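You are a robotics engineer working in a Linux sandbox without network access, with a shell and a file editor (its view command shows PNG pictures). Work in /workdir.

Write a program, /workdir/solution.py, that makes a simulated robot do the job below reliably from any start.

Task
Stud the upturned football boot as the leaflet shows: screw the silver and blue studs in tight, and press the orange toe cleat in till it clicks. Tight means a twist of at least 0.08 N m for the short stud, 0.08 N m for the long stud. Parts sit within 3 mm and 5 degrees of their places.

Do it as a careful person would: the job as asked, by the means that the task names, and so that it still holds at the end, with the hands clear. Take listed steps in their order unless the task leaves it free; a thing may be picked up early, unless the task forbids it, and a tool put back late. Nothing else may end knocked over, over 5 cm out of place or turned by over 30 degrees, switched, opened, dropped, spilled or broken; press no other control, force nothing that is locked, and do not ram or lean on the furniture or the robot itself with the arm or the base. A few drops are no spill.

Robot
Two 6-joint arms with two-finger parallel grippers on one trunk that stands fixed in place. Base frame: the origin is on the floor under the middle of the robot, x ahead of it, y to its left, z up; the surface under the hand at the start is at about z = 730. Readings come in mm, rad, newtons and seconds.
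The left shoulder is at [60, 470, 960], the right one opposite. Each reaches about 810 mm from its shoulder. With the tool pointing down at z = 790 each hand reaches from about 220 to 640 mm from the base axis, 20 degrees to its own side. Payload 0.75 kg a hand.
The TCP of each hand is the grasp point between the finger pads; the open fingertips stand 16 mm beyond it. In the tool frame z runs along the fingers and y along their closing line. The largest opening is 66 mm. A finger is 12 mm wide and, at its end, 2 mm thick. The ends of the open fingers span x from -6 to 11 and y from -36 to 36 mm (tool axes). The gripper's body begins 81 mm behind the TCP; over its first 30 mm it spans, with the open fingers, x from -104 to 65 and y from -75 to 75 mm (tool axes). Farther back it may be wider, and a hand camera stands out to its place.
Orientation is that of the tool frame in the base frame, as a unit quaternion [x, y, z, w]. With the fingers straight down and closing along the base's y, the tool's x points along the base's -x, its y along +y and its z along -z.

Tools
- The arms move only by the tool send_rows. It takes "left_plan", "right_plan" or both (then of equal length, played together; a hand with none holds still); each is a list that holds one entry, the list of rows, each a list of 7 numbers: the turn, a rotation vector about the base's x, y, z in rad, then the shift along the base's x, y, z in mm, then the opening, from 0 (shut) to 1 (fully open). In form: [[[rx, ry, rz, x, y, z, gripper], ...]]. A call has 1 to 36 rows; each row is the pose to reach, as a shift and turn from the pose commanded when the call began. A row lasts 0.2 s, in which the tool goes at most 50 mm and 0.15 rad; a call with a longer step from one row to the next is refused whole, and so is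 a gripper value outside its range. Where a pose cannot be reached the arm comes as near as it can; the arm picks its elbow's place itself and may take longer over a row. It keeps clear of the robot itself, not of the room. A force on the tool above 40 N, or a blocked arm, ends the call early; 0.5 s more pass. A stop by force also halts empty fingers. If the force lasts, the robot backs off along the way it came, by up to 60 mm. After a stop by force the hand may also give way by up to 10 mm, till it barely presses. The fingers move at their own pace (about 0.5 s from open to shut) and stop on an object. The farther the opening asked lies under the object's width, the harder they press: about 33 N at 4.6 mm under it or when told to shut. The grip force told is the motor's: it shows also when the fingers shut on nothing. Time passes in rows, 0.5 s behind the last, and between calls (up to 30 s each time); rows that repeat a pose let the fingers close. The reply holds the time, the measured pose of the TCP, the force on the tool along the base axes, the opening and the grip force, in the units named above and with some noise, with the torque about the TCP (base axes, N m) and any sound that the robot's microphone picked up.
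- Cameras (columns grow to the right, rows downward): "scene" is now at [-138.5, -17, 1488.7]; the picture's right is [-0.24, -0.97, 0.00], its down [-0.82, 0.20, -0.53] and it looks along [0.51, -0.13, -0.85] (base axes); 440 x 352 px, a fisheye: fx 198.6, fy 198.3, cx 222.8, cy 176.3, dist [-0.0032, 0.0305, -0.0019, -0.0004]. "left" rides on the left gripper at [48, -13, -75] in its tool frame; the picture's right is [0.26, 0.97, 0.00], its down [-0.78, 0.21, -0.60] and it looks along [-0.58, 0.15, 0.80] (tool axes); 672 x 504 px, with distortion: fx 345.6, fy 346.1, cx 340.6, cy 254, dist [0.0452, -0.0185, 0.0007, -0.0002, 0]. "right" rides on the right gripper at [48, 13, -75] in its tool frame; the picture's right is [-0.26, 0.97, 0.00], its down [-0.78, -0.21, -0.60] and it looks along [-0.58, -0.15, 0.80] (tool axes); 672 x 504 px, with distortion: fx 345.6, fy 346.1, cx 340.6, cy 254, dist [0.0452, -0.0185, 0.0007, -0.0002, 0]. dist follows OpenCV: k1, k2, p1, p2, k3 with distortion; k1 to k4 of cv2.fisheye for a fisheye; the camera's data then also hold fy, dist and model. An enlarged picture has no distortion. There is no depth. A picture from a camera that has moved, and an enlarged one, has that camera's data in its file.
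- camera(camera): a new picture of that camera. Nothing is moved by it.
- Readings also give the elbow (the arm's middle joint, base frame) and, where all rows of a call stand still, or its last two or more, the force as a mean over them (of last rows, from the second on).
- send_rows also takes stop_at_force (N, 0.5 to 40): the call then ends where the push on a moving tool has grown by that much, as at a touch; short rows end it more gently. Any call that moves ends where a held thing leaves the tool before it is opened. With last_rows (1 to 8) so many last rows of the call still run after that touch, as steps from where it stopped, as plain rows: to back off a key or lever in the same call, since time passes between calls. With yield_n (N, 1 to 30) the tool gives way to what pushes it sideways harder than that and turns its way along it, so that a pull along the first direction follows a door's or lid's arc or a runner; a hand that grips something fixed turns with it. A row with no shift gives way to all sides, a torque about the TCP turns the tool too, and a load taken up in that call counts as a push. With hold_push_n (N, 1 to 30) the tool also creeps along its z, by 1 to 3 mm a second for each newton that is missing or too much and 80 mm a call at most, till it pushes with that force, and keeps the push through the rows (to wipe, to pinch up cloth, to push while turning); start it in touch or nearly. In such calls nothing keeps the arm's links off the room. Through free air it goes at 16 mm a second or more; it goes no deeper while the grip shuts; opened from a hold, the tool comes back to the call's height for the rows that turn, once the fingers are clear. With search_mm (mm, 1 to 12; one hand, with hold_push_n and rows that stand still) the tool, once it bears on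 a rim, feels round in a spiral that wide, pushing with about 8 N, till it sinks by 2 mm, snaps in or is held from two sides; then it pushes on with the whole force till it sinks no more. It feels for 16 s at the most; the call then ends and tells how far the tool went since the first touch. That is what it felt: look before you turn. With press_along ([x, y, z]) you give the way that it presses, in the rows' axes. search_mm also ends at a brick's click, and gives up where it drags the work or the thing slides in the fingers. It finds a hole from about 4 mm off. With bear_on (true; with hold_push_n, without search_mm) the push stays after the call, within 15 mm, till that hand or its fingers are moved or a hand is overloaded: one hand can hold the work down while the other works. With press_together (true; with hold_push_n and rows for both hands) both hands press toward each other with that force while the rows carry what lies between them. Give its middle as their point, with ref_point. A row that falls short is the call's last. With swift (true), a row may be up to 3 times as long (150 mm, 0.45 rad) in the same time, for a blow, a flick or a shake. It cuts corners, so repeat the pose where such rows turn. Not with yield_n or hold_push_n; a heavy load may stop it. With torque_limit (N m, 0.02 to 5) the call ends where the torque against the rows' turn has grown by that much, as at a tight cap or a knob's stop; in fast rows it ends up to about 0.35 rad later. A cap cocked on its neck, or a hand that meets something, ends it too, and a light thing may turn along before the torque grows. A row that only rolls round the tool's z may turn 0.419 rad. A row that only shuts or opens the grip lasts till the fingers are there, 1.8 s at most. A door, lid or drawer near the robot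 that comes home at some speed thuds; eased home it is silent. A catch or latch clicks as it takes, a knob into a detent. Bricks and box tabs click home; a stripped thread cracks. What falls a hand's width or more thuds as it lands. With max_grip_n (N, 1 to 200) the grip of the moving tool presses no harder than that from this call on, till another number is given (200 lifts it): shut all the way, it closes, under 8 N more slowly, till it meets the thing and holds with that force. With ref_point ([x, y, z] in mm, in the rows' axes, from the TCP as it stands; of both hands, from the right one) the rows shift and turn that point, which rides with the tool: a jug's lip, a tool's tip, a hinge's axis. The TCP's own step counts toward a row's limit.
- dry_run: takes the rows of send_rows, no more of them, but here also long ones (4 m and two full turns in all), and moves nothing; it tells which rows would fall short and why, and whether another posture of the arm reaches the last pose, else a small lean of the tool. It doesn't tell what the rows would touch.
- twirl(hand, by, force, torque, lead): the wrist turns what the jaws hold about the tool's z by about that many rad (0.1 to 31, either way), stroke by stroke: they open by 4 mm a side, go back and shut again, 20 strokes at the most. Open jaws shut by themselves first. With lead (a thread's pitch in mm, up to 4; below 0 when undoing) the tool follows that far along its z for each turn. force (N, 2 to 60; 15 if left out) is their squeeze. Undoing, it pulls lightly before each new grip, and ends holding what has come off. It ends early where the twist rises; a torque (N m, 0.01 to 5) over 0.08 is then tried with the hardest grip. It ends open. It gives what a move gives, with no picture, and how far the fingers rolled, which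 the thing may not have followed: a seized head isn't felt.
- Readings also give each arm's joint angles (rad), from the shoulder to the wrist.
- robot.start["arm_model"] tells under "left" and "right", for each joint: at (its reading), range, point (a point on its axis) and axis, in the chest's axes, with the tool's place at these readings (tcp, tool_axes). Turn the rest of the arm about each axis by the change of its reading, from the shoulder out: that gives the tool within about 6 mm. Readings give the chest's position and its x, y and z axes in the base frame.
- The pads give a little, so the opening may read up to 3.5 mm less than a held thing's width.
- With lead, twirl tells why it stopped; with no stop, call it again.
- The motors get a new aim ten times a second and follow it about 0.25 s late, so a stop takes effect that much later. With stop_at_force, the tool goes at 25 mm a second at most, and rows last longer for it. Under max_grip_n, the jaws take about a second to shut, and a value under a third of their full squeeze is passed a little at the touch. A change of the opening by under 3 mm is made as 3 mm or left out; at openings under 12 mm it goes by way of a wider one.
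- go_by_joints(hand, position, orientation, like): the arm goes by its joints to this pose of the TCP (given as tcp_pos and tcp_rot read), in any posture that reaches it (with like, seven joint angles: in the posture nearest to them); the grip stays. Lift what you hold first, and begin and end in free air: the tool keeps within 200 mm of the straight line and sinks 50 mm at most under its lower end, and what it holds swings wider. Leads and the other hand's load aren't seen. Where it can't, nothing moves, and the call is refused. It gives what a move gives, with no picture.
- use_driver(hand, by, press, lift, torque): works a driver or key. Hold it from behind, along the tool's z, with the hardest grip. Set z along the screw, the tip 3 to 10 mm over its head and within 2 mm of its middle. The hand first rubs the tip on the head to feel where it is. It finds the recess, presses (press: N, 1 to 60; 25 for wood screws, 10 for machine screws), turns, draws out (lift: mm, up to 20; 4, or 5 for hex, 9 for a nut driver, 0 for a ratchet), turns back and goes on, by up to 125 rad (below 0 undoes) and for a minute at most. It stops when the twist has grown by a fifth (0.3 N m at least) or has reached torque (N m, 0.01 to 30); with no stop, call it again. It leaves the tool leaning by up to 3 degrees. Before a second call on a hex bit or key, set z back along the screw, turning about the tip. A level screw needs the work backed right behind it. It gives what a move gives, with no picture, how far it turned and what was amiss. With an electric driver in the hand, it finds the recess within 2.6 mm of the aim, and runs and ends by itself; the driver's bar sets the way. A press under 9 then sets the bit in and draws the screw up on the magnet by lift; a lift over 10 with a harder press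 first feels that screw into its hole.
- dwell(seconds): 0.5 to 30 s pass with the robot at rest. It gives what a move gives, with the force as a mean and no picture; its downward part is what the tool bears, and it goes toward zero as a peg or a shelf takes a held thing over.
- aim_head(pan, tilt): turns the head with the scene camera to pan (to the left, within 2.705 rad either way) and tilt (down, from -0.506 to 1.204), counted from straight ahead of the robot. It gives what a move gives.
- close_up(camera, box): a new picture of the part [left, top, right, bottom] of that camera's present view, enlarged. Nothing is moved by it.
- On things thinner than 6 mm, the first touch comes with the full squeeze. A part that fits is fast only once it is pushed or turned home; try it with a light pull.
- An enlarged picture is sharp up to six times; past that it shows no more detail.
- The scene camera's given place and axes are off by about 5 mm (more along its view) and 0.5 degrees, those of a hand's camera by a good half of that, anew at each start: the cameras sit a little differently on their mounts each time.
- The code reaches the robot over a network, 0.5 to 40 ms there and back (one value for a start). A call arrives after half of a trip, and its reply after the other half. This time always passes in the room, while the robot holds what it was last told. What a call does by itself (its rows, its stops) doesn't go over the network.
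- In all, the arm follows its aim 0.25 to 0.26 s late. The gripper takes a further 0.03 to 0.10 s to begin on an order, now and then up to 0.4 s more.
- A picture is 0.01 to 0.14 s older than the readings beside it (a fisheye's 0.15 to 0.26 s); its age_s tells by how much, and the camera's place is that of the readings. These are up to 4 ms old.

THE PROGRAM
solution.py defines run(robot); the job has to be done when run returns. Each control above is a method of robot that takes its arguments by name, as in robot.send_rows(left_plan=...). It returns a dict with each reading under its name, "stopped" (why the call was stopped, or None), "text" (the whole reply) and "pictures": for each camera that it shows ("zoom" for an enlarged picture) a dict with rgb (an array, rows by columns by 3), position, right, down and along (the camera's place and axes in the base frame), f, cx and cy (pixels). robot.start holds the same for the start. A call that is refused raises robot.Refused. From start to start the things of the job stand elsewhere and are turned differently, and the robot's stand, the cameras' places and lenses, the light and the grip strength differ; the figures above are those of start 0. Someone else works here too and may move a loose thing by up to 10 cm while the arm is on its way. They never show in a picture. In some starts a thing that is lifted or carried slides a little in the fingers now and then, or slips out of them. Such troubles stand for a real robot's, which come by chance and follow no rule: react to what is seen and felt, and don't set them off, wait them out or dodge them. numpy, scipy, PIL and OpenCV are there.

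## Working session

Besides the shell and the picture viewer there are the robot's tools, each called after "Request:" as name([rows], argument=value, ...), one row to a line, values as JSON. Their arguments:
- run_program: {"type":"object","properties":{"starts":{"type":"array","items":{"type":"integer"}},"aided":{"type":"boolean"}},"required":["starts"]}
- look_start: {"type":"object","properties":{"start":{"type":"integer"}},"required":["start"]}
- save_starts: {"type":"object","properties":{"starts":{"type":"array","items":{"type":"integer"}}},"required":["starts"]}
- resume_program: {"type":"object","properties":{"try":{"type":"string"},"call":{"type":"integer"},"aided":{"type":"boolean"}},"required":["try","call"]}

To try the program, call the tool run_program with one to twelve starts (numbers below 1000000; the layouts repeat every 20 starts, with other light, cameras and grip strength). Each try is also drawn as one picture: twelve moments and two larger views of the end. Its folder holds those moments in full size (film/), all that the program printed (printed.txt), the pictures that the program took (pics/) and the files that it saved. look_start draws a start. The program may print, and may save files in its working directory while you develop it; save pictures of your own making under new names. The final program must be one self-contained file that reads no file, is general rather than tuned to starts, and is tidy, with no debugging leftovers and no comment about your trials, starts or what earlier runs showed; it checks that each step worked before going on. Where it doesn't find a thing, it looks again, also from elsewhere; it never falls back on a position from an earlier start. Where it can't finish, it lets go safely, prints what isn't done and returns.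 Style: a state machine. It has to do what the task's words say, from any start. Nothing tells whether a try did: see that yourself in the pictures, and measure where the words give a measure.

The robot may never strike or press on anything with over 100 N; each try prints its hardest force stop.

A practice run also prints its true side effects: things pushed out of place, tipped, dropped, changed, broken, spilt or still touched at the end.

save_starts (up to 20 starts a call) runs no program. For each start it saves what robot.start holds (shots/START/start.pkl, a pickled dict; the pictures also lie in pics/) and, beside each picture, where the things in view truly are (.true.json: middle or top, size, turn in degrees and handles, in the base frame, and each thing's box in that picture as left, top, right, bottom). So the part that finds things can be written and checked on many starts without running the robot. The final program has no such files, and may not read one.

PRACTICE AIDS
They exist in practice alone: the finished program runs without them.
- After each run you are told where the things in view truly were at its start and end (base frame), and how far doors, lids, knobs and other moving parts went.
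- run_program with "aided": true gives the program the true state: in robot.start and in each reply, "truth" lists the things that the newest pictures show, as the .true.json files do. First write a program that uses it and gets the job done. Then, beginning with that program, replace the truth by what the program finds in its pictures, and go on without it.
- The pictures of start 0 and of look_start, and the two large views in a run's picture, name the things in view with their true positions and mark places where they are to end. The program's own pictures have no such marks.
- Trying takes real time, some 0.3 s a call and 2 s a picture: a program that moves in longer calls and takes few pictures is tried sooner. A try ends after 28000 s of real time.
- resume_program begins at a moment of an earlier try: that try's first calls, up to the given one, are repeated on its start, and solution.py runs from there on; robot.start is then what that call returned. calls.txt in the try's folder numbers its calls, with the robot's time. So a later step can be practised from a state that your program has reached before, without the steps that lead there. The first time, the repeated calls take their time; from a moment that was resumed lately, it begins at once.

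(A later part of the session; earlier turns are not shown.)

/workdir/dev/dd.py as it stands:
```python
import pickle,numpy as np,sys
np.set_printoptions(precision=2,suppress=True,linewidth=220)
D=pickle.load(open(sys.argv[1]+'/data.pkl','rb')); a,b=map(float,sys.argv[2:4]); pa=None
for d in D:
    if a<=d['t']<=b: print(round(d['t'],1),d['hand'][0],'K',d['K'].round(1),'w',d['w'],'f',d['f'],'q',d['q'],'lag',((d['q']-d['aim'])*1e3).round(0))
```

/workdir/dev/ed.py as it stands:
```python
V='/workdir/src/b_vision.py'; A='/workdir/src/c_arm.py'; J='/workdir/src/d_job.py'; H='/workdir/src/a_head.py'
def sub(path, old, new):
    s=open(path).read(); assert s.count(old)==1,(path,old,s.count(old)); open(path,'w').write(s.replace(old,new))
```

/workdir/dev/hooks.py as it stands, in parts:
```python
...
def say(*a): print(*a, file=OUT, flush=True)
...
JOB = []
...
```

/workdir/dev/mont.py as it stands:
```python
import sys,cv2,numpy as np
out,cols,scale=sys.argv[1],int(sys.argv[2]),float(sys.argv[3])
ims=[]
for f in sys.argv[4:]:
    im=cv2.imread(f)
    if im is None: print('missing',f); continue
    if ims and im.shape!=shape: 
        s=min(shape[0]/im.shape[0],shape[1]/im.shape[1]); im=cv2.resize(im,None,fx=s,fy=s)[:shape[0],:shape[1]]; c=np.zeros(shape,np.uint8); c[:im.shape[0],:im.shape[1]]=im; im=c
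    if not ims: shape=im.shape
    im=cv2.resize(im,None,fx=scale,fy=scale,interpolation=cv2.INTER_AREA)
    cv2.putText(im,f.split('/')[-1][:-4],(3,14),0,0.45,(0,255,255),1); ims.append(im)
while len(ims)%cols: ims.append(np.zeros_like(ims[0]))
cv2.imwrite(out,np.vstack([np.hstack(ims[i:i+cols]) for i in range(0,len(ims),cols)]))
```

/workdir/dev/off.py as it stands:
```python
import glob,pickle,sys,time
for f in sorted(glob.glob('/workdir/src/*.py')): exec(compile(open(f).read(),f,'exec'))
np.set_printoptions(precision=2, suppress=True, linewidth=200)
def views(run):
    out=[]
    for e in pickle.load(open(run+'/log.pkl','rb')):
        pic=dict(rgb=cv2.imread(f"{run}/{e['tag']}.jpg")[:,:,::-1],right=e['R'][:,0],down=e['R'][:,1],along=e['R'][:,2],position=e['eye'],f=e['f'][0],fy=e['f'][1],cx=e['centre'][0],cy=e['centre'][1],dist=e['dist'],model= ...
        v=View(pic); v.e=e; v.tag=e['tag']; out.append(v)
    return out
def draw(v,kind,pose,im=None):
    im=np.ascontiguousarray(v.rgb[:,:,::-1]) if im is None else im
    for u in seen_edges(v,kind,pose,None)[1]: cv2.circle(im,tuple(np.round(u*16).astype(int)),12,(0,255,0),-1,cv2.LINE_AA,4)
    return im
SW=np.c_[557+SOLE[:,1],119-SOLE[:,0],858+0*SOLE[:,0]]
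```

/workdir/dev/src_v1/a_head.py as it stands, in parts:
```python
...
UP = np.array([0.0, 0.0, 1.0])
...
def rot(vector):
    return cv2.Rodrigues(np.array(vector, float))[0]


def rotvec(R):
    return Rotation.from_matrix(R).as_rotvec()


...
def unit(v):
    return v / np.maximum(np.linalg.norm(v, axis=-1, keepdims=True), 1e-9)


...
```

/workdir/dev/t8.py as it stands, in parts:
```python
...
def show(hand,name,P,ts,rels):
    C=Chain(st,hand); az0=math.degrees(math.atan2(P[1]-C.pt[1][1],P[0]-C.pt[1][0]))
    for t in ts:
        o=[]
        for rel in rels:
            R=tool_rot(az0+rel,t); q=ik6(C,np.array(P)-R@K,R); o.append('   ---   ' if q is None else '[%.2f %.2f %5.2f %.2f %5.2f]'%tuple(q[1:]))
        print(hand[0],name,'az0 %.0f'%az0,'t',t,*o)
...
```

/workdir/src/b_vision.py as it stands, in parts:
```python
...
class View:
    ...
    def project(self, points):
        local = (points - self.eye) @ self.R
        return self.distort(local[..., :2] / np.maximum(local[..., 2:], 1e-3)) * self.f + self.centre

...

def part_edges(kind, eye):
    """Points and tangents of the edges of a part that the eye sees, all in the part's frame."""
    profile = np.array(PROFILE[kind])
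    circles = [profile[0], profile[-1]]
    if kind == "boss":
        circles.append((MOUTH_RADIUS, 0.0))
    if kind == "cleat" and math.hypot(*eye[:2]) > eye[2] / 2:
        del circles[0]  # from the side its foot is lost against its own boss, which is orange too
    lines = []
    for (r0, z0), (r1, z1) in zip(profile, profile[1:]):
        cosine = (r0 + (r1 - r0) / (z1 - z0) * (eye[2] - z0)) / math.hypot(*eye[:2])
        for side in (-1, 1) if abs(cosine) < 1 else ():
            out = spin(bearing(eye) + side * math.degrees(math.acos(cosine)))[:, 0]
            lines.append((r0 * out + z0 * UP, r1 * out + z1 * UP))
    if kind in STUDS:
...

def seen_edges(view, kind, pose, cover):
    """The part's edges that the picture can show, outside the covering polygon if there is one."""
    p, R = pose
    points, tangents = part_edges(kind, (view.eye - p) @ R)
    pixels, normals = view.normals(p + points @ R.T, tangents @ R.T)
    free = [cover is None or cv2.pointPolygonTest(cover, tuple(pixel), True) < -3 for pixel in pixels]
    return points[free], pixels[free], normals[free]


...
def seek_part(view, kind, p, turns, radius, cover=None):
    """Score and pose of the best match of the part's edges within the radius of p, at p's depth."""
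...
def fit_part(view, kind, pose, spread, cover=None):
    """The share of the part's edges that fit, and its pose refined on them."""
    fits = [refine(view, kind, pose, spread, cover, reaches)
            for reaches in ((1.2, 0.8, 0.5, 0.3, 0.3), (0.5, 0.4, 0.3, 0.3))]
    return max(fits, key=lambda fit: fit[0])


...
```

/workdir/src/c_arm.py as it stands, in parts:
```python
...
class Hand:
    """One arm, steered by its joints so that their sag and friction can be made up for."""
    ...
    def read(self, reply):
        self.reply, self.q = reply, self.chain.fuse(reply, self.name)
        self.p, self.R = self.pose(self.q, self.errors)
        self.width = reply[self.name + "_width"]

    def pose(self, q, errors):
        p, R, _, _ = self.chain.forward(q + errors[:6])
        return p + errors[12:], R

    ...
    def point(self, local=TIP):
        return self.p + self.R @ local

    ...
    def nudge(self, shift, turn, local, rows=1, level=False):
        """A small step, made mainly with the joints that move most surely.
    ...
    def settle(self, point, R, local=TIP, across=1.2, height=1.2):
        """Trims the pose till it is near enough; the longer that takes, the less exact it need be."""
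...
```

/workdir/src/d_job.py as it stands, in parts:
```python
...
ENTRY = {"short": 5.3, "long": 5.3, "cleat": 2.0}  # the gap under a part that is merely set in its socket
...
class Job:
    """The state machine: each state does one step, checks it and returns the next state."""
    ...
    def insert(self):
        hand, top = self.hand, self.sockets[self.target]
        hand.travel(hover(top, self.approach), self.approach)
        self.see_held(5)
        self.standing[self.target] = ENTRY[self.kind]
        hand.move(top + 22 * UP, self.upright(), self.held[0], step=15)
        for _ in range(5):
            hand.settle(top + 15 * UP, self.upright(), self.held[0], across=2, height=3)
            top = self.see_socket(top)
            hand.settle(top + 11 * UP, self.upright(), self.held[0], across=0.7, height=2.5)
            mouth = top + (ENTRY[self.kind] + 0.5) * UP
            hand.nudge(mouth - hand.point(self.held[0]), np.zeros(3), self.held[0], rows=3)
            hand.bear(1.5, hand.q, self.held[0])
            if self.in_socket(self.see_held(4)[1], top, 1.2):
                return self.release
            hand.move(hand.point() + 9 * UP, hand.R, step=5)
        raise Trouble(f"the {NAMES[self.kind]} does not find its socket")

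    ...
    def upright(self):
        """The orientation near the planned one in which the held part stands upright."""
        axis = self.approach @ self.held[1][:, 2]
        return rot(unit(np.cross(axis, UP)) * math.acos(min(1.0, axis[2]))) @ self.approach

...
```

```bash
cd /workdir && cat > dev/tight.py <<'E'
import re,sys,glob,numpy as np
peak=[];rest=[]
for run in sorted(glob.glob(sys.argv[1])):
    T=open(run+'/trace.txt').read(); out=[]; prev=[]
    for l in T.split('\n'):
        if l.startswith('== pick'): prev=[]
        m=re.match(r'\s+tighten (\w+) w (\[.*?\]) mz (\[.*?\])',l)
        if m:
            w,mz=eval(m[2]),eval(m[3]); prev.append(mz)
            if m[1]=='True':
                out.append('%d:%.2f/%.1f'%(len(prev),max(max(p) for p in prev),w[-1]-w[0])); peak.append(max(max(p) for p in prev))
            else: rest+=mz[1:3]
    print(run[5:],' '.join(out),'snap' if 'snap' in T else 'NO SNAP','CRACK' if 'crack' in T else '','THUD' if 'thud' in T else '')
print('peak',np.percentile(peak,[0,5,50,100]),'free',np.percentile(rest,[5,50,95]))
E
python dev/tight.py 'runs/023_*'; for s in 36 40; do echo "#### $s"; grep -B6 -A8 "== recover" runs/023_start$s/trace.txt | cut -c1-240; done; grep -h "^left \[\|^right \[" runs/023_*/trace.txt | sed 's/.*\] \[//' | head -8
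```

```text
023_start33 2:0.35/1.5 3:0.41/0.9 2:0.42/0.6 3:0.34/1.2 5:0.38/0.9 6:0.34/1.5 snap  
023_start34 3:0.38/1.5 3:0.37/1.0 3:0.40/1.8 3:0.38/0.8 3:0.31/1.0 2:0.30/0.8 snap  
023_start35 2:0.43/1.6 3:0.42/0.9 3:0.35/0.9 3:0.51/0.9 3:0.37/1.4 2:0.51/1.6 snap  
023_start36 3:0.36/1.5 3:0.28/0.9 2:0.39/1.2 2:0.36/0.6 3:0.37/1.5 2:0.36/0.6 snap  
023_start37 1:0.40/0.8 3:0.34/1.2 4:0.50/0.8 2:0.50/0.8 3:0.37/1.2 2:0.42/1.2 snap  
023_start38 3:0.43/1.4 3:0.42/1.4 3:0.35/1.4 3:0.36/1.4 3:0.33/1.1 2:0.41/1.1 snap  
023_start39 3:0.31/0.8 3:0.23/1.0 2:0.37/1.0 3:0.29/1.5 3:0.23/1.3 2:0.32/0.8 snap  
023_start40 2:0.42/1.7 3:0.41/0.9 3:0.44/0.9 3:0.37/1.4 3:0.52/1.7 2:0.45/1.1 snap  
023_start41 2:0.29/1.7 3:0.38/0.6 3:0.28/0.6 2:0.35/0.6 2:0.37/0.6 2:0.33/0.6 snap  
023_start42 3:0.31/0.6 3:0.49/0.8 3:0.50/0.8 3:0.34/1.5 3:0.46/1.1 2:0.41/1.1 snap  
023_start43 2:0.39/1.4 3:0.38/0.6 3:0.43/0.6 3:0.46/0.9 3:0.34/1.1 2:0.50/0.6 snap  
023_start44 2:0.40/1.3 3:0.41/0.9 3:0.36/1.2 3:0.48/0.6 3:0.36/0.9 2:0.43/1.2 snap  
peak [0.23   0.2855 0.38   0.52  ] free [0.0035 0.05   0.1065]
#### 36
      settle [ 0.4 -1.3 -2.9] 5 [0.5 0.1 2.1] [48. 21. -3.  0.]
      settle [-0.  -1.2 -4.9] 1 [-0.1 -0.3 -0.5] [48. 21. -2.  0.]
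      settle [-0.2 -1.5 -5. ] 1 [1.8 0.1 1.7] [49. 20. -1.  0.]
      settle [ 0.8 -0.5 -4.3] 1 [-0.  -0.   1.3] [49. 20.  1.  0.]
      settle [ 0. -2. -3.] 1 [ 1.5 -0.7  1.3] [50. 21.  0.  0.]
    !! t292.9 ['stopped in row 4 (right hand): the held thing left the tool; the commanded pose is now the measured one'] K [593. -40. 873.] w 0.0 f [-11.6, -7.3, 1.0]
== recover todo [0] right t293 call 187
== screw todo [0] right t298 call 191
    v032 short score 0.63 share 0.83 [590.88 -41.39 852.22] yaw -2.3 lean [0.2 0. ] | K-S [-0.8  0.3 25.3] S-B [-0.12 -0.29  1.02] w 27.9
      settle [-0.4 -0.3 -1.6] 5 [-0.1 -1.9  1.2] [51. 21.  1.  0.]
    v033 short score 0.55 share 0.70 [590.61 -41.08 851.8 ] yaw 8.8 lean [0.3 0.1] | K-S [-1.2 -0.3  4.4] S-B [-0.39  0.02  0.59] w 27.9
    tighten False w [15.0, 15.0, 15.0, 15.0, 15.0] mz [-0.07, 0.03, 0.05, 0.06, 0.12]
      settle [-0.2  0.  -2.8] 2 [ 0.6 -0.2 -0.2] [50. 21.  3.  0.]
    v034 short score 0.58 share 0.72 [590.63 -41.08 851.76] yaw 7.7 lean [0.4 0. ] | K-S [-0.1  0.6  2.8] S-B [-0.37  0.01  0.55] w 27.9
    tighten False w [15.0, 15.0, 15.0, 15.0, 15.0, 15.0] mz [-0.04, 0.09, 0.01, 0.02, 0.08, 0.07]
#### 40
    v042 short score 0.46 share 0.70 [501.88 -26.55 909.26] yaw 27.9 lean [ 0.5 -0.1] | K-S [ 0.2 -0.3  1.1] S-B  w 14.8
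      settle [-0.9  2.   2.3] 1 [ 0.5  1.1 -0.4] [55. 16.  3. -1.]
    v043 short score 0.53 share 0.69 [541.62 -50.61 870.11] yaw 27.4 lean [ 0.5 -0.2] | K-S [ 0.3 -0.4  1.1] S-B [ 0.44  1.56 13.85] w 14.8
    v043 boss score 0.84 share 0.78 [541.37 -52.2  855.89] yaw -0.0 lean [ 0. -0.] | K-S [ 0.5  1.2 15.3] S-B [ 0.19 -0.02 -0.36] w 14.8
    !! t339.3 ['stopped in row 1 (left hand): the force on the tool passed its limit at 40 N (the readings are from after the stop); the commanded pose is now the measured one'] K [541. -52. 863.] w 14.8 f [-4.6, 5.7, 0.1]
      settle [0.3 1.6 3.2] 2 [-0.8  0.8 -5.1] [55. 16.  4. -1.]
== recover todo [1] left t339 call 218
    v044 short score 0.55 share 0.57 [541.38 -51.37 861.9 ] yaw 28.6 lean [ 0.2 -0.9] | K-S [-0.1 -0.4  1.3] S-B [0.2  0.8  5.65] w 14.8
== screw todo [1] left t345 call 224
    v045 short score 0.75 share 0.80 [541.06 -51.9  861.83] yaw -32.8 lean [0.3 0.2] | K-S [-0.6  0.4 23. ] S-B [-0.12  0.27  5.57] w 28.4
      settle [ 0.3 -0.1  0.1] 0 [ 0.3 -0.1  0.1] [51. 18. 10.  2.]
      settle [ 0.8 -0.4  0.4] 0 [ 0.8 -0.4  0.4] [51. 19.  9.  2.]
      settle [ 0.9 -0.8 -0.7] 0 [ 0.9 -0.8 -0.7] [51. 19.  9.  2.]
      settle [ 1.7 -1.1  0.4] 1 [ 1.  -0.4 -0.5] [51. 19. 10.  2.]
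      settle [ 1.6 -0.4  1.2] 0 [ 1.6 -0.4  1.2] [51. 18. 10.  2.]
0.7 1.1 1.  1.6 3.6 0.8 3.  1.5 1.6]
0.7 0.8 1.1 1.1 0.9 1.  1.4 1.5 1.5]
0.9 0.7 0.6 0.9 0.7 1.1 0.6 0.9 0.5]
0.9 0.7 1.3 0.7 0.6 1.2 0.5 1.2 1. ]
0.7 0.6 0.8 1.4 1.  0.7 1.1 0.8 1.7]
0.8 0.5 0.3 0.6 0.8 0.6 0.4 0.5 1. ]
0.9 0.7 1.2 1.2 1.2 0.7 1.6 1.6 2. ]
0.4 0.5 1.1 0.7 1.1 1.4 0.5 0.7 0.8]
```

```bash
cd /workdir && python - <<'E'
exec(open('/workdir/dev/ed.py').read())
sub(J,'''            hand.settle(top + 11 * UP, self.upright(), self.held[0], across=0.7, height=2.5)
            mouth = top + (ENTRY[self.kind] + 0.5) * UP
            hand.nudge(mouth - hand.point(self.held[0]), np.zeros(3), self.held[0], rows=3)
''','''            hand.settle(top + 14 * UP, self.upright(), self.held[0], across=0.7, height=5)
            mouth = top + (ENTRY[self.kind] + 0.5) * UP
            hand.nudge(mouth - hand.point(self.held[0]), np.zeros(3), self.held[0], rows=6)
''')
E
cat > dev/noscrew.py <<'E'

def screw(self): return self.tick_off
Job.screw = screw
_bear = Hand.bear
def bear(self, force, q, local):
    J = JOB[0]
    if force == 1.5: say('    contact', (self.point(local) - J.sockets[J.target]).round(1), 'f', self.reply[self.name + '_ft_force'])
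    _bear(self, force, q, local)
Hand.bear = bear
E
dev/mk noscrew
```

```text
(no output)
```

Request:
run_program(starts=[731045,118226,904567,250888,67309,482190,559931,320472,845613,193754,676895,12036], aided=true)

```text
start 731045: the program ran to its end; ended at 401 s after 392 calls; force stops 0; side effects: none; picture: runs/024_start731045/film.png
truly, at the start (base frame, mm): short stud middle [485.0, 255.0, 754.0], turned -90.0 degrees; short stud middle [533.0, 255.0, 754.0], turned -90.0 degrees; short stud middle [581.0, 255.0, 754.0], turned -90.0 degrees; short stud middle [629.0, 255.0, 754.0], turned -90.0 degrees; long stud middle [509.0, -215.0, 757.0], turned -90.0 degrees; long stud middle [557.0, -215.0, 757.0], turned -90.0 degrees; toe cleat middle [605.0, -215.0, 753.0], turned -90.0 degrees
truly, at the end (base frame, mm): short stud middle [586.0, -52.0, 867.0], turned -90.0 degrees; short stud middle [530.0, 0.0, 867.0], turned -60.0 degrees; toe cleat middle [553.0, -93.0, 861.0], turned -104.0 degrees; flaking footbed middle [597.0, -530.0, 732.0], turned 0.0 degrees; laces middle [382.0, 675.0, 739.0], turned -2.0 degrees; brush middle [257.0, 675.0, 741.0], turned 2.0 degrees
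The boot is studded.

start 118226: the program ran to its end; ended at 448 s after 458 calls; force stops 0; side effects: none; picture: runs/024_start118226/film.png
truly, at the start (base frame, mm): short stud middle [485.0, 255.0, 754.0], turned -90.0 degrees; short stud middle [533.0, 255.0, 754.0], turned -90.0 degrees; short stud middle [581.0, 255.0, 754.0], turned -90.0 degrees; short stud middle [629.0, 255.0, 754.0], turned -90.0 degrees; long stud middle [509.0, -215.0, 757.0], turned -90.0 degrees; long stud middle [557.0, -215.0, 757.0], turned -90.0 degrees; toe cleat middle [605.0, -215.0, 753.0], turned -90.0 degrees
truly, at the end (base frame, mm): short stud middle [586.0, -52.0, 867.0], turned -60.0 degrees; short stud middle [530.0, 0.0, 867.0], turned -92.0 degrees; toe cleat middle [553.0, -93.0, 861.0], turned -123.0 degrees; laces middle [382.0, 675.0, 739.0], turned -2.0 degrees; brush middle [257.0, 675.0, 741.0], turned 2.0 degrees; flaking footbed middle [597.0, -530.0, 732.0], turned 0.0 degrees; eraser middle [492.0, 685.0, 739.0], turned -86.0 degrees
The boot is studded.

start 904567: the program ran to its end; ended at 424 s after 418 calls; force stops 1, the hardest at 40 N; side effects: none; picture: runs/024_start904567/film.png
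truly, at the start (base frame, mm): short stud middle [485.0, 255.0, 754.0], turned -90.0 degrees; short stud middle [533.0, 255.0, 754.0], turned -90.0 degrees; short stud middle [581.0, 255.0, 754.0], turned -90.0 degrees; short stud middle [629.0, 255.0, 754.0], turned -90.0 degrees; long stud middle [509.0, -215.0, 757.0], turned -90.0 degrees; long stud middle [557.0, -215.0, 757.0], turned -90.0 degrees; toe cleat middle [605.0, -215.0, 753.0], turned -90.0 degrees
truly, at the end (base frame, mm): short stud middle [586.0, -52.0, 867.0], turned -88.0 degrees; short stud middle [530.0, 0.0, 867.0], turned -59.0 degrees; toe cleat middle [553.0, -93.0, 861.0], turned -94.0 degrees; flaking footbed middle [597.0, -530.0, 732.0], turned 0.0 degrees; brush middle [257.0, 675.0, 741.0], turned 2.0 degrees; laces middle [382.0, 675.0, 739.0], turned -2.0 degrees
pick: stopped in row 2 (right hand): the force on the tool passed its limit at 40 N (the readings are from after the stop); the commanded pose is now the measured one
recover: stopped in row 1 (right hand): the held thing left the tool; the commanded pose is now the measured one
The boot is studded.

start 250888: the program ran to its end; ended at 404 s after 392 calls; force stops 0; side effects: none; picture: runs/024_start250888/film.png
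truly, at the start (base frame, mm): long stud middle [509.0, -215.0, 757.0], turned -90.0 degrees; long stud middle [557.0, -215.0, 757.0], turned -90.0 degrees; toe cleat middle [605.0, -215.0, 753.0], turned -90.0 degrees; brown tin middle [322.0, 770.0, 740.0], turned -105.0 degrees; brush middle [257.0, 675.0, 741.0], turned 2.0 degrees; laces middle [382.0, 675.0, 739.0], turned -2.0 degrees; black tin middle [232.0, 770.0, 740.0], turned -87.0 degrees; wipes middle [422.0, 770.0, 740.0], turned 3.0 degrees; eraser middle [492.0, 685.0, 739.0], turned -86.0 degrees
truly, at the end (base frame, mm): short stud middle [586.0, -52.0, 867.0], turned -60.0 degrees; short stud middle [530.0, 0.0, 867.0], turned -90.0 degrees; toe cleat middle [553.0, -93.0, 861.0], turned -128.0 degrees; flaking footbed middle [597.0, -530.0, 732.0], turned 0.0 degrees; laces middle [382.0, 675.0, 739.0], turned -2.0 degrees; brush middle [257.0, 675.0, 741.0], turned 2.0 degrees
The boot is studded.

start 67309: the program ran to its end; ended at 390 s after 386 calls; force stops 0; side effects: none; picture: runs/024_start67309/film.png
truly, at the start (base frame, mm): long stud middle [509.0, -215.0, 757.0], turned -90.0 degrees; long stud middle [557.0, -215.0, 757.0], turned -90.0 degrees; toe cleat middle [605.0, -215.0, 753.0], turned -90.0 degrees; brown tin middle [322.0, 770.0, 740.0], turned -105.0 degrees; brush middle [257.0, 675.0, 741.0], turned 2.0 degrees; black tin middle [232.0, 770.0, 740.0], turned -87.0 degrees; laces middle [382.0, 675.0, 739.0], turned -2.0 degrees; wipes middle [422.0, 770.0, 740.0], turned 3.0 degrees; eraser middle [492.0, 685.0, 739.0], turned -86.0 degrees
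truly, at the end (base frame, mm): short stud middle [586.0, -52.0, 867.0], turned -61.0 degrees; short stud middle [530.0, 0.0, 867.0], turned -91.0 degrees; toe cleat middle [553.0, -93.0, 861.0], turned -124.0 degrees; laces middle [382.0, 675.0, 739.0], turned -2.0 degrees; flaking footbed middle [597.0, -530.0, 732.0], turned 0.0 degrees; brush middle [257.0, 675.0, 741.0], turned 2.0 degrees
The boot is studded.

start 482190: the program ran to its end; ended at 417 s after 411 calls; force stops 0; side effects: none; picture: runs/024_start482190/film.png
truly, at the start (base frame, mm): short stud middle [485.0, 255.0, 754.0], turned -90.0 degrees; short stud middle [533.0, 255.0, 754.0], turned -90.0 degrees; short stud middle [581.0, 255.0, 754.0], turned -90.0 degrees; short stud middle [629.0, 255.0, 754.0], turned -90.0 degrees; long stud middle [509.0, -215.0, 757.0], turned -90.0 degrees; long stud middle [557.0, -215.0, 757.0], turned -90.0 degrees; toe cleat middle [605.0, -215.0, 753.0], turned -90.0 degrees
truly, at the end (base frame, mm): short stud middle [586.0, -52.0, 867.0], turned -74.0 degrees; short stud middle [526.0, -52.0, 867.0], turned -63.0 degrees; short stud middle [530.0, 0.0, 867.0], turned -60.0 degrees; toe cleat middle [604.0, -216.0, 753.0], turned -68.0 degrees; flaking footbed middle [597.0, -530.0, 732.0], turned 0.0 degrees; laces middle [382.0, 675.0, 739.0], turned -2.0 degrees; brush middle [257.0, 675.0, 741.0], turned 2.0 degrees
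insert: the toe cleat is not in the fingers as it was
insert: the toe cleat is not in the fingers as it was
insert: the toe cleat is not in the fingers as it was
insert: the toe cleat is not in the fingers as it was
insert: the toe cleat is not in the fingers as it was
insert: the toe cleat is not in the fingers as it was
insert: the toe cleat is not in the fingers as it was
insert: the toe cleat is not in the fingers as it was
Not done: toe cleat.

start 559931: the program ran to its end; ended at 399 s after 402 calls; force stops 0; side effects: none; picture: runs/024_start559931/film.png
truly, at the start (base frame, mm): short stud middle [485.0, 255.0, 754.0], turned -90.0 degrees; short stud middle [533.0, 255.0, 754.0], turned -90.0 degrees; short stud middle [581.0, 255.0, 754.0], turned -90.0 degrees; short stud middle [629.0, 255.0, 754.0], turned -90.0 degrees; long stud middle [509.0, -215.0, 757.0], turned -90.0 degrees; long stud middle [557.0, -215.0, 757.0], turned -90.0 degrees; toe cleat middle [605.0, -215.0, 753.0], turned -90.0 degrees
truly, at the end (base frame, mm): short stud middle [586.0, -52.0, 867.0], turned -61.0 degrees; short stud middle [530.0, 0.0, 867.0], turned -92.0 degrees; toe cleat middle [553.0, -93.0, 861.0], turned -126.0 degrees; laces middle [382.0, 675.0, 739.0], turned -2.0 degrees; flaking footbed middle [597.0, -530.0, 732.0], turned 0.0 degrees; brush middle [257.0, 675.0, 741.0], turned 2.0 degrees; eraser middle [492.0, 685.0, 739.0], turned -86.0 degrees
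The boot is studded.

start 320472: the program ran to its end; ended at 405 s after 403 calls; force stops 0; side effects: none; picture: runs/024_start320472/film.png
truly, at the start (base frame, mm): short stud middle [485.0, 255.0, 754.0], turned -90.0 degrees; short stud middle [533.0, 255.0, 754.0], turned -90.0 degrees; short stud middle [581.0, 255.0, 754.0], turned -90.0 degrees; short stud middle [629.0, 255.0, 754.0], turned -90.0 degrees; long stud middle [509.0, -215.0, 757.0], turned -90.0 degrees; new footbed middle [572.0, -760.0, 748.0], turned 0.0 degrees
truly, at the end (base frame, mm): short stud middle [586.0, -52.0, 867.0], turned -75.0 degrees; short stud middle [530.0, 0.0, 867.0], turned -60.0 degrees; toe cleat middle [553.0, -93.0, 861.0], turned -51.0 degrees; flaking footbed middle [597.0, -530.0, 732.0], turned 0.0 degrees; laces middle [382.0, 675.0, 739.0], turned -2.0 degrees; brush middle [257.0, 675.0, 741.0], turned 2.0 degrees
The boot is studded.

start 845613: the program ran to its end; ended at 511 s after 537 calls; force stops 0; side effects: none; picture: runs/024_start845613/film.png
truly, at the start (base frame, mm): short stud middle [485.0, 255.0, 754.0], turned -90.0 degrees; short stud middle [533.0, 255.0, 754.0], turned -90.0 degrees; short stud middle [581.0, 255.0, 754.0], turned -90.0 degrees; short stud middle [629.0, 255.0, 754.0], turned -90.0 degrees; long stud middle [509.0, -215.0, 757.0], turned -90.0 degrees; long stud middle [557.0, -215.0, 757.0], turned -90.0 degrees; toe cleat middle [605.0, -215.0, 753.0], turned -90.0 degrees
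truly, at the end (base frame, mm): short stud middle [530.0, 0.0, 867.0], turned -90.0 degrees; short stud middle [586.0, -52.0, 867.0], turned -90.0 degrees; toe cleat middle [553.0, -93.0, 861.0], turned -129.0 degrees; flaking footbed middle [597.0, -530.0, 732.0], turned 0.0 degrees; laces middle [382.0, 675.0, 739.0], turned -2.0 degrees; brush middle [257.0, 675.0, 741.0], turned 2.0 degrees
The boot is studded.

start 193754: the program ran to its end; ended at 436 s after 452 calls; force stops 0; side effects: none; picture: runs/024_start193754/film.png
truly, at the start (base frame, mm): short stud middle [485.0, 255.0, 754.0], turned -90.0 degrees; short stud middle [533.0, 255.0, 754.0], turned -90.0 degrees; short stud middle [581.0, 255.0, 754.0], turned -90.0 degrees; short stud middle [629.0, 255.0, 754.0], turned -90.0 degrees; long stud middle [509.0, -215.0, 757.0], turned -90.0 degrees; long stud middle [557.0, -215.0, 757.0], turned -90.0 degrees; toe cleat middle [605.0, -215.0, 753.0], turned -90.0 degrees
truly, at the end (base frame, mm): short stud middle [586.0, -52.0, 867.0], turned -76.0 degrees; short stud middle [530.0, 0.0, 867.0], turned -91.0 degrees; toe cleat middle [553.0, -93.0, 861.0], turned -43.0 degrees; flaking footbed middle [597.0, -530.0, 732.0], turned 0.0 degrees; laces middle [382.0, 675.0, 739.0], turned -2.0 degrees; brush middle [257.0, 675.0, 741.0], turned 2.0 degrees
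The boot is studded.

start 676895: the program ran to its end; ended at 410 s after 406 calls; force stops 0; side effects: none; picture: runs/024_start676895/film.png
truly, at the start (base frame, mm): short stud middle [485.0, 255.0, 754.0], turned -90.0 degrees; short stud middle [533.0, 255.0, 754.0], turned -90.0 degrees; short stud middle [581.0, 255.0, 754.0], turned -90.0 degrees; short stud middle [629.0, 255.0, 754.0], turned -90.0 degrees; new footbed middle [572.0, -760.0, 748.0], turned 0.0 degrees
truly, at the end (base frame, mm): short stud middle [586.0, -52.0, 867.0], turned -135.0 degrees; short stud middle [530.0, 0.0, 867.0], turned -90.0 degrees; toe cleat middle [553.0, -93.0, 861.0], turned -108.0 degrees; flaking footbed middle [597.0, -530.0, 732.0], turned 0.0 degrees; laces middle [382.0, 675.0, 739.0], turned -2.0 degrees; brush middle [257.0, 675.0, 741.0], turned 2.0 degrees
The boot is studded.

start 12036: the program ran to its end; ended at 398 s after 401 calls; force stops 0; side effects: none; picture: runs/024_start12036/film.png
truly, at the start (base frame, mm): short stud middle [485.0, 255.0, 754.0], turned -90.0 degrees; short stud middle [533.0, 255.0, 754.0], turned -90.0 degrees; short stud middle [581.0, 255.0, 754.0], turned -90.0 degrees; short stud middle [629.0, 255.0, 754.0], turned -90.0 degrees; new footbed middle [572.0, -760.0, 748.0], turned 0.0 degrees; flaking footbed middle [597.0, -530.0, 732.0], turned 0.0 degrees
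truly, at the end (base frame, mm): short stud middle [586.0, -52.0, 867.0], turned -73.0 degrees; short stud middle [530.0, 0.0, 867.0], turned -59.0 degrees; toe cleat middle [553.0, -93.0, 861.0], turned -99.0 degrees; flaking footbed middle [597.0, -530.0, 732.0], turned 0.0 degrees; laces middle [382.0, 675.0, 739.0], turned -2.0 degrees; brush middle [257.0, 675.0, 741.0], turned 2.0 degrees
The boot is studded.
```

```bash
cd /workdir && grep -A28 "== pick todo \[6\]" runs/024_start482190/trace.txt | cut -c1-220; echo; grep -B10 -A10 "== recover" runs/024_start904567/trace.txt | cut -c1-240 | head -40; ls runs/024_start482190/v*.jpg | tail -16 | head -8 | xargs python dev/mont.py /tmp/m.png 4 0.55; for r in runs/024_*; do echo $r $(grep -c contact $r/trace.txt) $(grep -c "== insert" $r/trace.txt); done
```

```text
== pick todo [6] right t367 call 355
    v093 cleat score 0.86 share 0.89 [ 609.52 -205.76  748.81] yaw 0.0 lean [-0.1  0.1] | K-S [ 1.2  0.8 28.3] S-B  w 31.9
    v094 cleat score 0.85 share 0.89 [ 609.55 -205.47  749.21] yaw 0.0 lean [0.  0.1] | K-S [-1.1 -1.6  8.2] S-B  w 31.9
      settle [-1.1 -1.6 -1.3] 0 [-1.1 -1.6 -1.3] [49. 20.  2.  0.]
      settle [-1.2 -1.1 -1. ] 1 [ 0.1  0.7 -0.7] [49. 20.  2.  0.]
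    v095 cleat score 0.62 share 0.84 [ 608.79 -205.46  772.5 ] yaw -0.4 lean [0.2 0.1] | K-S [ 0.5 -0.1  1.2] S-B  w 14.6
== insert todo [6] right t382 call 369
    v096 cleat score 0.38 share 0.35 [ 521.28 -110.9   909.58] yaw 37.5 lean [ 0.6 -1. ] | K-S [1.2 0.7 0.7] S-B  w 15.2
== recover todo [6] right t385 call 372
== insert todo [6] right t386 call 373
    v097 cleat score 0.38 share 0.39 [ 521.25 -112.    911.13] yaw 37.9 lean [-0.  -0.9] | K-S [0.9 0.5 0.9] S-B  w 15.2
== recover todo [6] right t387 call 376
== insert todo [6] right t388 call 377
    v098 cleat score 0.39 share 0.40 [ 521.08 -112.4   912.01] yaw 37.8 lean [0.8 0.1] | K-S [1.1 0.7 0.9] S-B  w 15.2
== recover todo [6] right t390 call 380
== insert todo [6] right t391 call 381
    v099 cleat score 0.42 share 0.39 [ 519.91 -111.02  908.6 ] yaw 37.8 lean [ 0.3 -1.1] | K-S [0.9 0.5 0.9] S-B  w 15.2
== recover todo [6] right t392 call 384
== insert todo [6] right t393 call 385
    v100 cleat score 0.37 share 0.44 [ 521.62 -112.27  913.07] yaw 37.7 lean [-0.1 -0.8] | K-S [1.  0.6 1. ] S-B  w 15.2
== recover todo [6] right t395 call 388
== insert todo [6] right t396 call 389
    v101 cleat score 0.38 share 0.40 [ 521.02 -112.88  911.6 ] yaw 37.5 lean [ 0.5 -0.4] | K-S [1.  0.6 0.9] S-B  w 15.2
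== recover todo [6] right t398 call 392
== insert todo [6] right t399 call 393
    v102 cleat score 0.41 share 0.40 [ 520.92 -110.8   912.1 ] yaw 37.8 lean [ 0.7 -1. ] | K-S [1.1 0.6 0.9] S-B  w 15.2
== recover todo [6] right t400 call 396
== insert todo [6] right t401 call 397
    v103 cleat score 0.42 share 0.37 [ 520.17 -111.26  911.51] yaw 37.9 lean [ 1.3 -0.8] | K-S [1.  0.6 0.9] S-B  w 15.2

    v089 cleat score 0.91 share 1.00 [ 615.55 -214.56  754.17] yaw -0.2 lean [0.1 0.2] | K-S [-111.7  -16.7  176.5] S-B  w 65.8
    v089 cleat score 0.00 share 1.00 [ 615.31 -214.57  754.52] yaw -0.0 lean [0.2 0.3] | K-S [-111.5  -16.7  176.1] S-B  w 65.8
    v089 cleat score 0.00 share 0.82 [ 610.76 -214.7   762.22] yaw -8.3 lean [0.1 0.1] | K-S [-106.9  -16.6  168.4] S-B  w 65.8
    plan True 6 az 60 tilt 34 az 52 tilt 34
== pick todo [6] right t348 call 341
    v090 cleat score 0.86 share 0.94 [ 614.92 -214.74  755.18] yaw -0.2 lean [-0.   0.1] | K-S [ 1.3  0.9 29.2] S-B  w 31.8
    v091 cleat score 0.85 share 0.90 [ 614.75 -215.    754.91] yaw -0.2 lean [0.  0.1] | K-S [ 0.8  0.5 11.3] S-B  w 31.8
      settle [0.8 0.5 1.8] 0 [0.8 0.5 1.8] [53. 17.  5. -2.]
      settle [ 0.7 -0.2  0.6] 0 [ 0.7 -0.2  0.6] [53. 17.  5. -2.]
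    !! t358.4 ['stopped in row 2 (right hand): the force on the tool passed its limit at 40 N (the readings are from after the stop); the commanded pose is now the measured one'] K [ 616. -215.  757.] w 14.6 f [-1.8, -0.6, 2.5]
== recover todo [6] right t358 call 350
    !! t359.5 ['stopped in row 1 (right hand): the held thing left the tool; the commanded pose is now the measured one'] K [ 616. -215.  757.] w 14.5 f [-0.9, 0.3, 1.0]
== recover todo [6] right t360 call 351
== find_part todo [6] right t364 call 355
    v095 cleat score 0.92 share 0.98 [ 615.99 -215.21  754.11] yaw 0.4 lean [ 0.1 -0.2] | K-S [-111.5  -15.1  180. ] S-B  w 65.5
    v095 cleat score 0.00 share 0.98 [ 615.82 -215.21  754.36] yaw 0.0 lean [ 0.2 -0.2] | K-S [-111.3  -15.1  179.7] S-B  w 65.5
    v095 cleat score 0.00 share 0.98 [ 615.58 -215.21  754.71] yaw -1.0 lean [ 0.4 -0.2] | K-S [-111.1  -15.1  179.4] S-B  w 65.5
    plan True 6 az 60 tilt 34 az 52 tilt 34
== pick todo [6] right t373 call 365
    v096 cleat score 0.86 share 0.94 [ 615.84 -215.9   754.96] yaw 0.4 lean [0.  0.2] | K-S [ 2.  -1.7 30.7] S-B  w 31.5
    v097 cleat score 0.84 share 0.95 [ 615.79 -215.65  754.86] yaw 0.4 lean [-0.1  0.1] | K-S [-0.8 -1.9  9. ] S-B  w 31.5
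      settle [-0.8 -1.9 -0.5] 2 [-0.5 -0.6 -0.5] [51. 18.  6. -2.]
      settle [ 1.4 -0.6  1.2] 1 [ 0.7 -0.  -0.7] [51. 17.  7. -2.]
runs/024_start118226 8 8
runs/024_start12036 8 8
runs/024_start193754 8 8
runs/024_start250888 8 8
runs/024_start320472 8 8
runs/024_start482190 7 15
runs/024_start559931 8 8
runs/024_start67309 8 8
runs/024_start676895 9 8
runs/024_start731045 8 8
runs/024_start845613 8 8
runs/024_start904567 8 8
```

View /tmp/m.png

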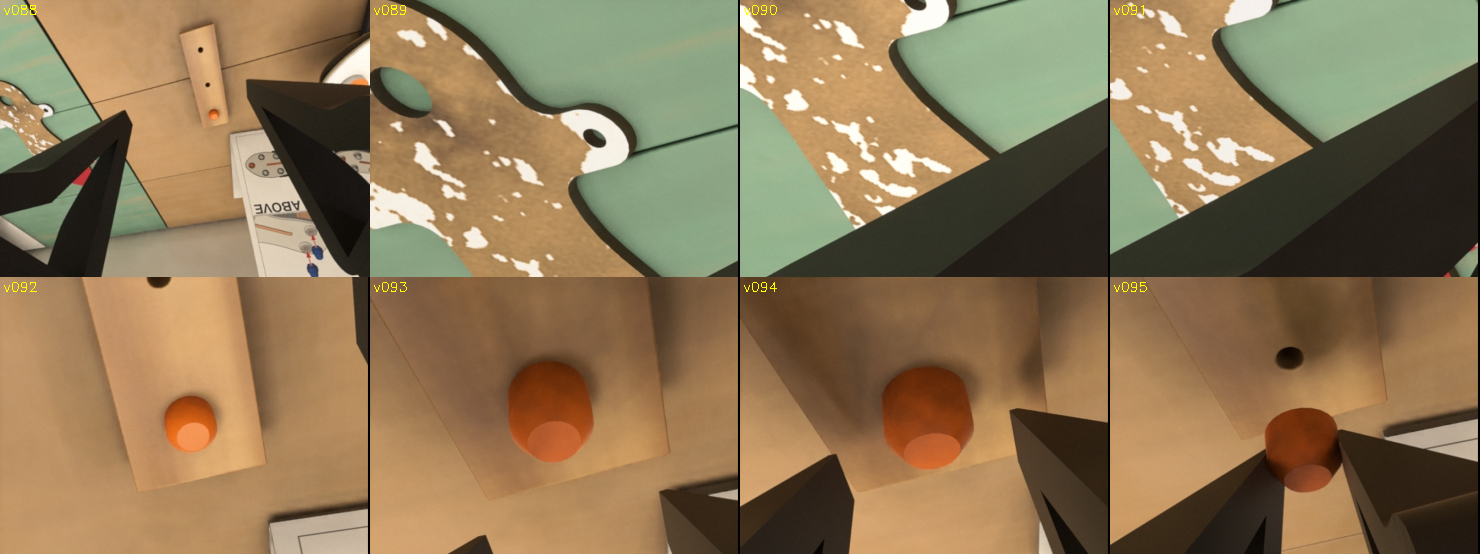

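```bash
cd /workdir && cat > /tmp/v.py <<'E'
exec(open('dev/off.py').read())
vs={v.tag:v for v in views('runs/024_start482190')}
ims=[]
for t in ('v095','v096','v099'):
    v=vs[t]; k,p=v.e['fits'][-1]; ims.append(draw(v,k,p))
ims2=[np.ascontiguousarray(vs[t].rgb[:,:,::-1]) for t in ('v095','v096','v099')]
cv2.imwrite('/tmp/m.png',cv2.resize(np.vstack([np.hstack(ims2),np.hstack(ims)]),None,fx=0.7,fy=0.7,interpolation=cv2.INTER_AREA))
E
python /tmp/v.py
```

```text
(no output)
```

View /tmp/m.png

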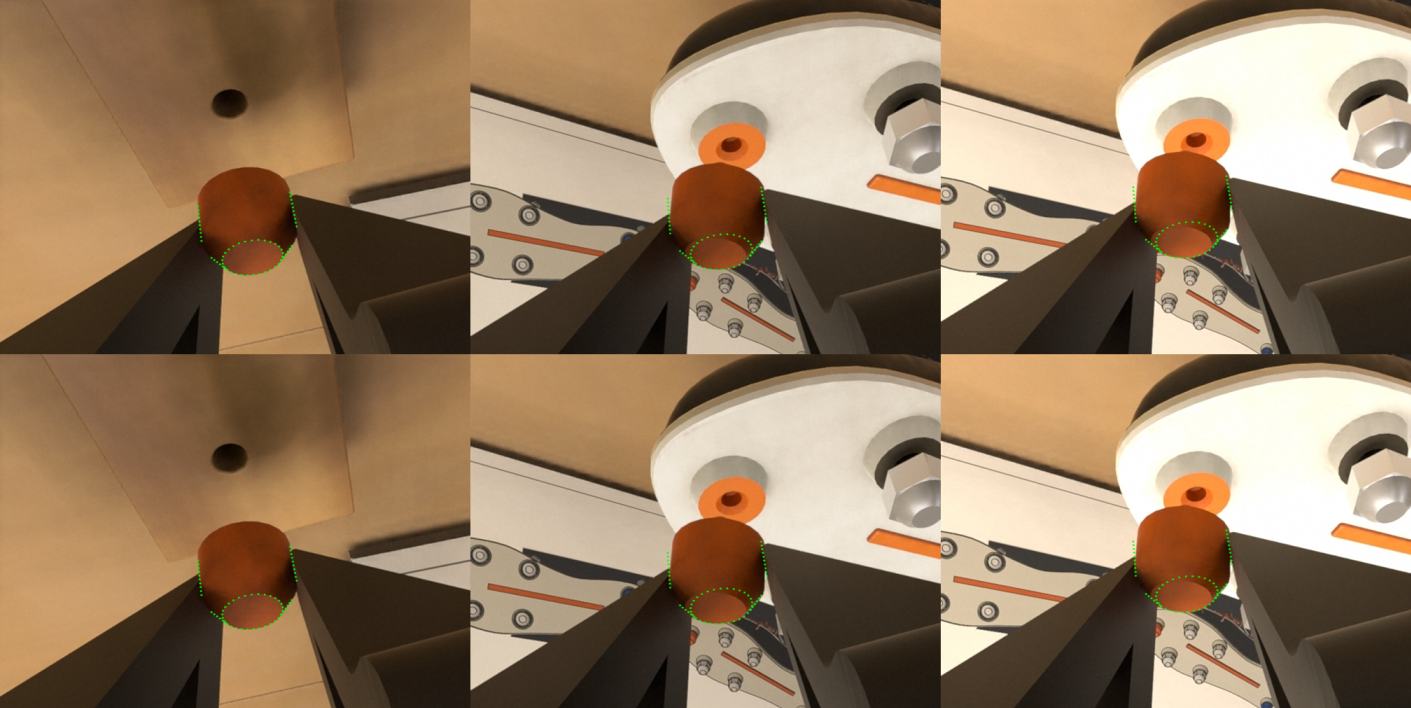

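```bash
cd /workdir && cat > /tmp/v.py <<'E'
exec(open('dev/off.py').read())
import inspect
src=open('src/b_vision.py').read()
a=src.index('def part_edges'); b=src.index('def seen_edges')
base=src[a:b]
vs={v.tag:v for v in views('runs/024_start482190')}
v0=vs['v095']; p0=v0.e['fits'][-1][1]; held=((p0[0]-v0.e['p'])@v0.e['Rt'], v0.e['Rt'].T@p0[1])
for foot in (0,1):
    exec(base.replace('if kind == "cleat" and','if False and') if foot else base)
    for t in ('v096','v099'):
        v=vs[t]; p=v.e['p']+v.e['Rt']@held[0]; R=v.e['Rt']@held[1]; ray=unit(p-v.eye)
        for d in (0,3,6,-3):
            t0=time.time(); score,pose=seek_part(v,'cleat',p+d*ray,[R],5); share,pose=fit_part(v,'cleat',pose,(4,4,4,.06,.06,.2))
            print(foot,t,d,'%.2f %.2f'%(score,share),'slide',(pose[0]-p),'tool',(pose[0]-p)@v.e['Rt'],'lean',np.degrees(pose[1][:2,2]),'%.2fs'%(time.time()-t0))
E
python /tmp/v.py
```

```text
0 v096 0 0.39 0.44 slide [-0.79 -0.34  0.4 ] tool [ 0.54  0.22 -0.74] lean [ 0.73 -1.35] 0.04s
0 v096 3 0.37 0.37 slide [ 0.84  0.68 -0.74] tool [-0.61  0.01  1.16] lean [-0.14 -0.89] 0.03s
0 v096 6 0.41 0.34 slide [ 3.25  1.74 -2.52] tool [-2.03 -0.63  3.93] lean [1.12 0.25] 0.04s
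0 v096 -3 0.41 0.47 slide [-1.08 -0.46  0.59] tool [ 0.73  0.31 -1.05] lean [ 1.16 -1.58] 0.03s
0 v099 0 0.41 0.42 slide [-0.54 -0.21  0.28] tool [ 0.36  0.17 -0.5 ] lean [ 0.33 -1.29] 0.03s
0 v099 3 0.40 0.39 slide [ 1.23  1.04 -1.02] tool [-0.95  0.06  1.65] lean [ 0.3  -2.94] 0.03s
0 v099 6 0.43 0.26 slide [ 2.58  1.59 -1.99] tool [-1.75 -0.34  3.16] lean [ 0.8  -1.64] 0.02s
0 v099 -3 0.41 0.34 slide [-1.19 -0.59  0.83] tool [ 0.77  0.27 -1.34] lean [ 0.86 -1.54] 0.03s
1 v096 0 0.49 0.35 slide [ 0.14  0.44 -0.29] tool [-0.2   0.25  0.44] lean [ 1.7  -2.96] 0.04s
1 v096 3 0.51 0.40 slide [ 0.29  0.58 -0.39] tool [-0.33  0.28  0.62] lean [ 1.72 -3.74] 0.04s
1 v096 6 0.49 0.29 slide [ 1.27  1.07 -1.11] tool [-0.94  0.06  1.76] lean [ 0.86 -2.68] 0.03s
1 v096 -3 0.38 0.33 slide [-0.41 -0.06  0.15] tool [ 0.25  0.2  -0.3 ] lean [ 2.31 -0.95] 0.03s
1 v099 0 0.52 0.41 slide [ 0.34  0.52 -0.41] tool [-0.33  0.2   0.63] lean [ 1.07 -2.5 ] 0.03s
1 v099 3 0.54 0.41 slide [ 0.47  0.57 -0.49] tool [-0.41  0.16  0.77] lean [ 0.77 -2.64] 0.03s
1 v099 6 0.51 0.33 slide [ 1.13  1.02 -0.97] tool [-0.89  0.1   1.56] lean [ 0.35 -3.01] 0.03s
1 v099 -3 0.41 0.37 slide [ 0.34  0.51 -0.39] tool [-0.33  0.19  0.62] lean [ 1.16 -2.72] 0.03s
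```

```bash
cd /workdir && cat > /tmp/v.py <<'E'
exec(open('dev/off.py').read())
src=open('src/b_vision.py').read()
a=src.index('def part_edges'); b=src.index('def seen_edges')
base=src[a:b]
vs={v.tag:v for v in views('runs/024_start482190')}
v0=vs['v095']; p0=v0.e['fits'][-1][1]; held=((p0[0]-v0.e['p'])@v0.e['Rt'], v0.e['Rt'].T@p0[1])
ims=[]
for foot in (0,1):
    exec(base.replace('if kind == "cleat" and','if False and') if foot else base)
    for t in ('v096','v099'):
        v=vs[t]; Rt=v.e['Rt']; p=v.e['p']+Rt@held[0]; R=Rt@held[1]; res=[]
        for a in range(-20,21,5):
          for b in range(-10,11,5):
            score,pose=seek_part(v,'cleat',p,[rot(Rt[:,1]*np.radians(a))@rot(np.cross(Rt[:,1],UP)*np.radians(b))@R],5); share,pose=fit_part(v,'cleat',pose,(4,4,4,.06,.06,.2))
            res.append((share,score,a,b,pose))
        res.sort(key=lambda r:-r[0])
        for share,score,a,b,pose in res[:3]: print(foot,t,a,b,'%.2f %.2f'%(score,share),'tool',(pose[0]-p)@Rt,'turn (tool)',np.degrees(rotvec(pose[1]@R.T))@Rt)
        im=draw(v,'cleat',res[0][4],v.rgb[:,:,::-1].copy()); c=v.project(p).astype(int); ims.append(cv2.resize(im[c[1]-90:c[1]+130,c[0]-110:c[0]+110],None,fx=1.7,fy=1.7))
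cv2.imwrite('/tmp/m.png',np.hstack(ims))
E
python /tmp/v.py; python dev/dd.py runs/024_start482190 378 386 | cut -c1-120
```

```text
0 v096 5 10 0.61 0.77 tool [-0.11  0.76  0.32] turn (tool) [-5.92  1.36 10.22]
0 v096 0 10 0.59 0.76 tool [-0.08  0.78  0.27] turn (tool) [-9.66  0.87  3.55]
0 v096 0 5 0.48 0.74 tool [-0.18  0.71  0.45] turn (tool) [-9.02  0.92  4.1 ]
0 v099 0 10 0.63 0.81 tool [-0.15  0.72  0.36] turn (tool) [-9.24  0.73  3.51]
0 v099 0 5 0.50 0.79 tool [-0.22  0.67  0.51] turn (tool) [-8.56  0.8   4.39]
0 v099 5 10 0.62 0.73 tool [-0.07  0.74  0.36] turn (tool) [-6.11  1.67  9.35]
1 v096 -5 10 0.60 0.80 tool [-0.04  0.78  0.08] turn (tool) [-13.24  -0.4   -3.43]
1 v096 5 5 0.63 0.80 tool [-0.07  0.76  0.26] turn (tool) [-4.85  1.46 12.01]
1 v096 0 10 0.67 0.79 tool [-0.06  0.77  0.26] turn (tool) [-9.96  0.74  2.88]
1 v099 10 10 0.64 0.83 tool [-0.09  0.73  0.32] turn (tool) [-2.99  1.92 14.94]
1 v099 0 5 0.59 0.79 tool [0.   0.75 0.07] turn (tool) [-10.09   0.42   1.67]
1 v099 0 10 0.70 0.78 tool [-0.03  0.76  0.11] turn (tool) [-8.15  0.75  5.44]
378.4 r K [ 608.9 -205.9  772.2] w 14.6 f [1.3, 1.3, -4.9] q [ 0.49  0.83  1.26 -0.34  0.68  0.77] lag [-1. 54.  7. -5. 
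381.5 r K [ 563.  -205.3  917.3] w 15.2 f [-0.5, 0.0, -4.5] q [ 0.54  0.49  1.36 -0.28  0.92  0.71] lag [-2. 45. 11. -0.
383.6 r K [ 522.9 -111.   910.1] w 15.2 f [-5.5, -3.8, 0.0] q [ 0.63  0.51  1.35  0.05  0.82 -0.02] lag [-4.  9. 10. -5.
```

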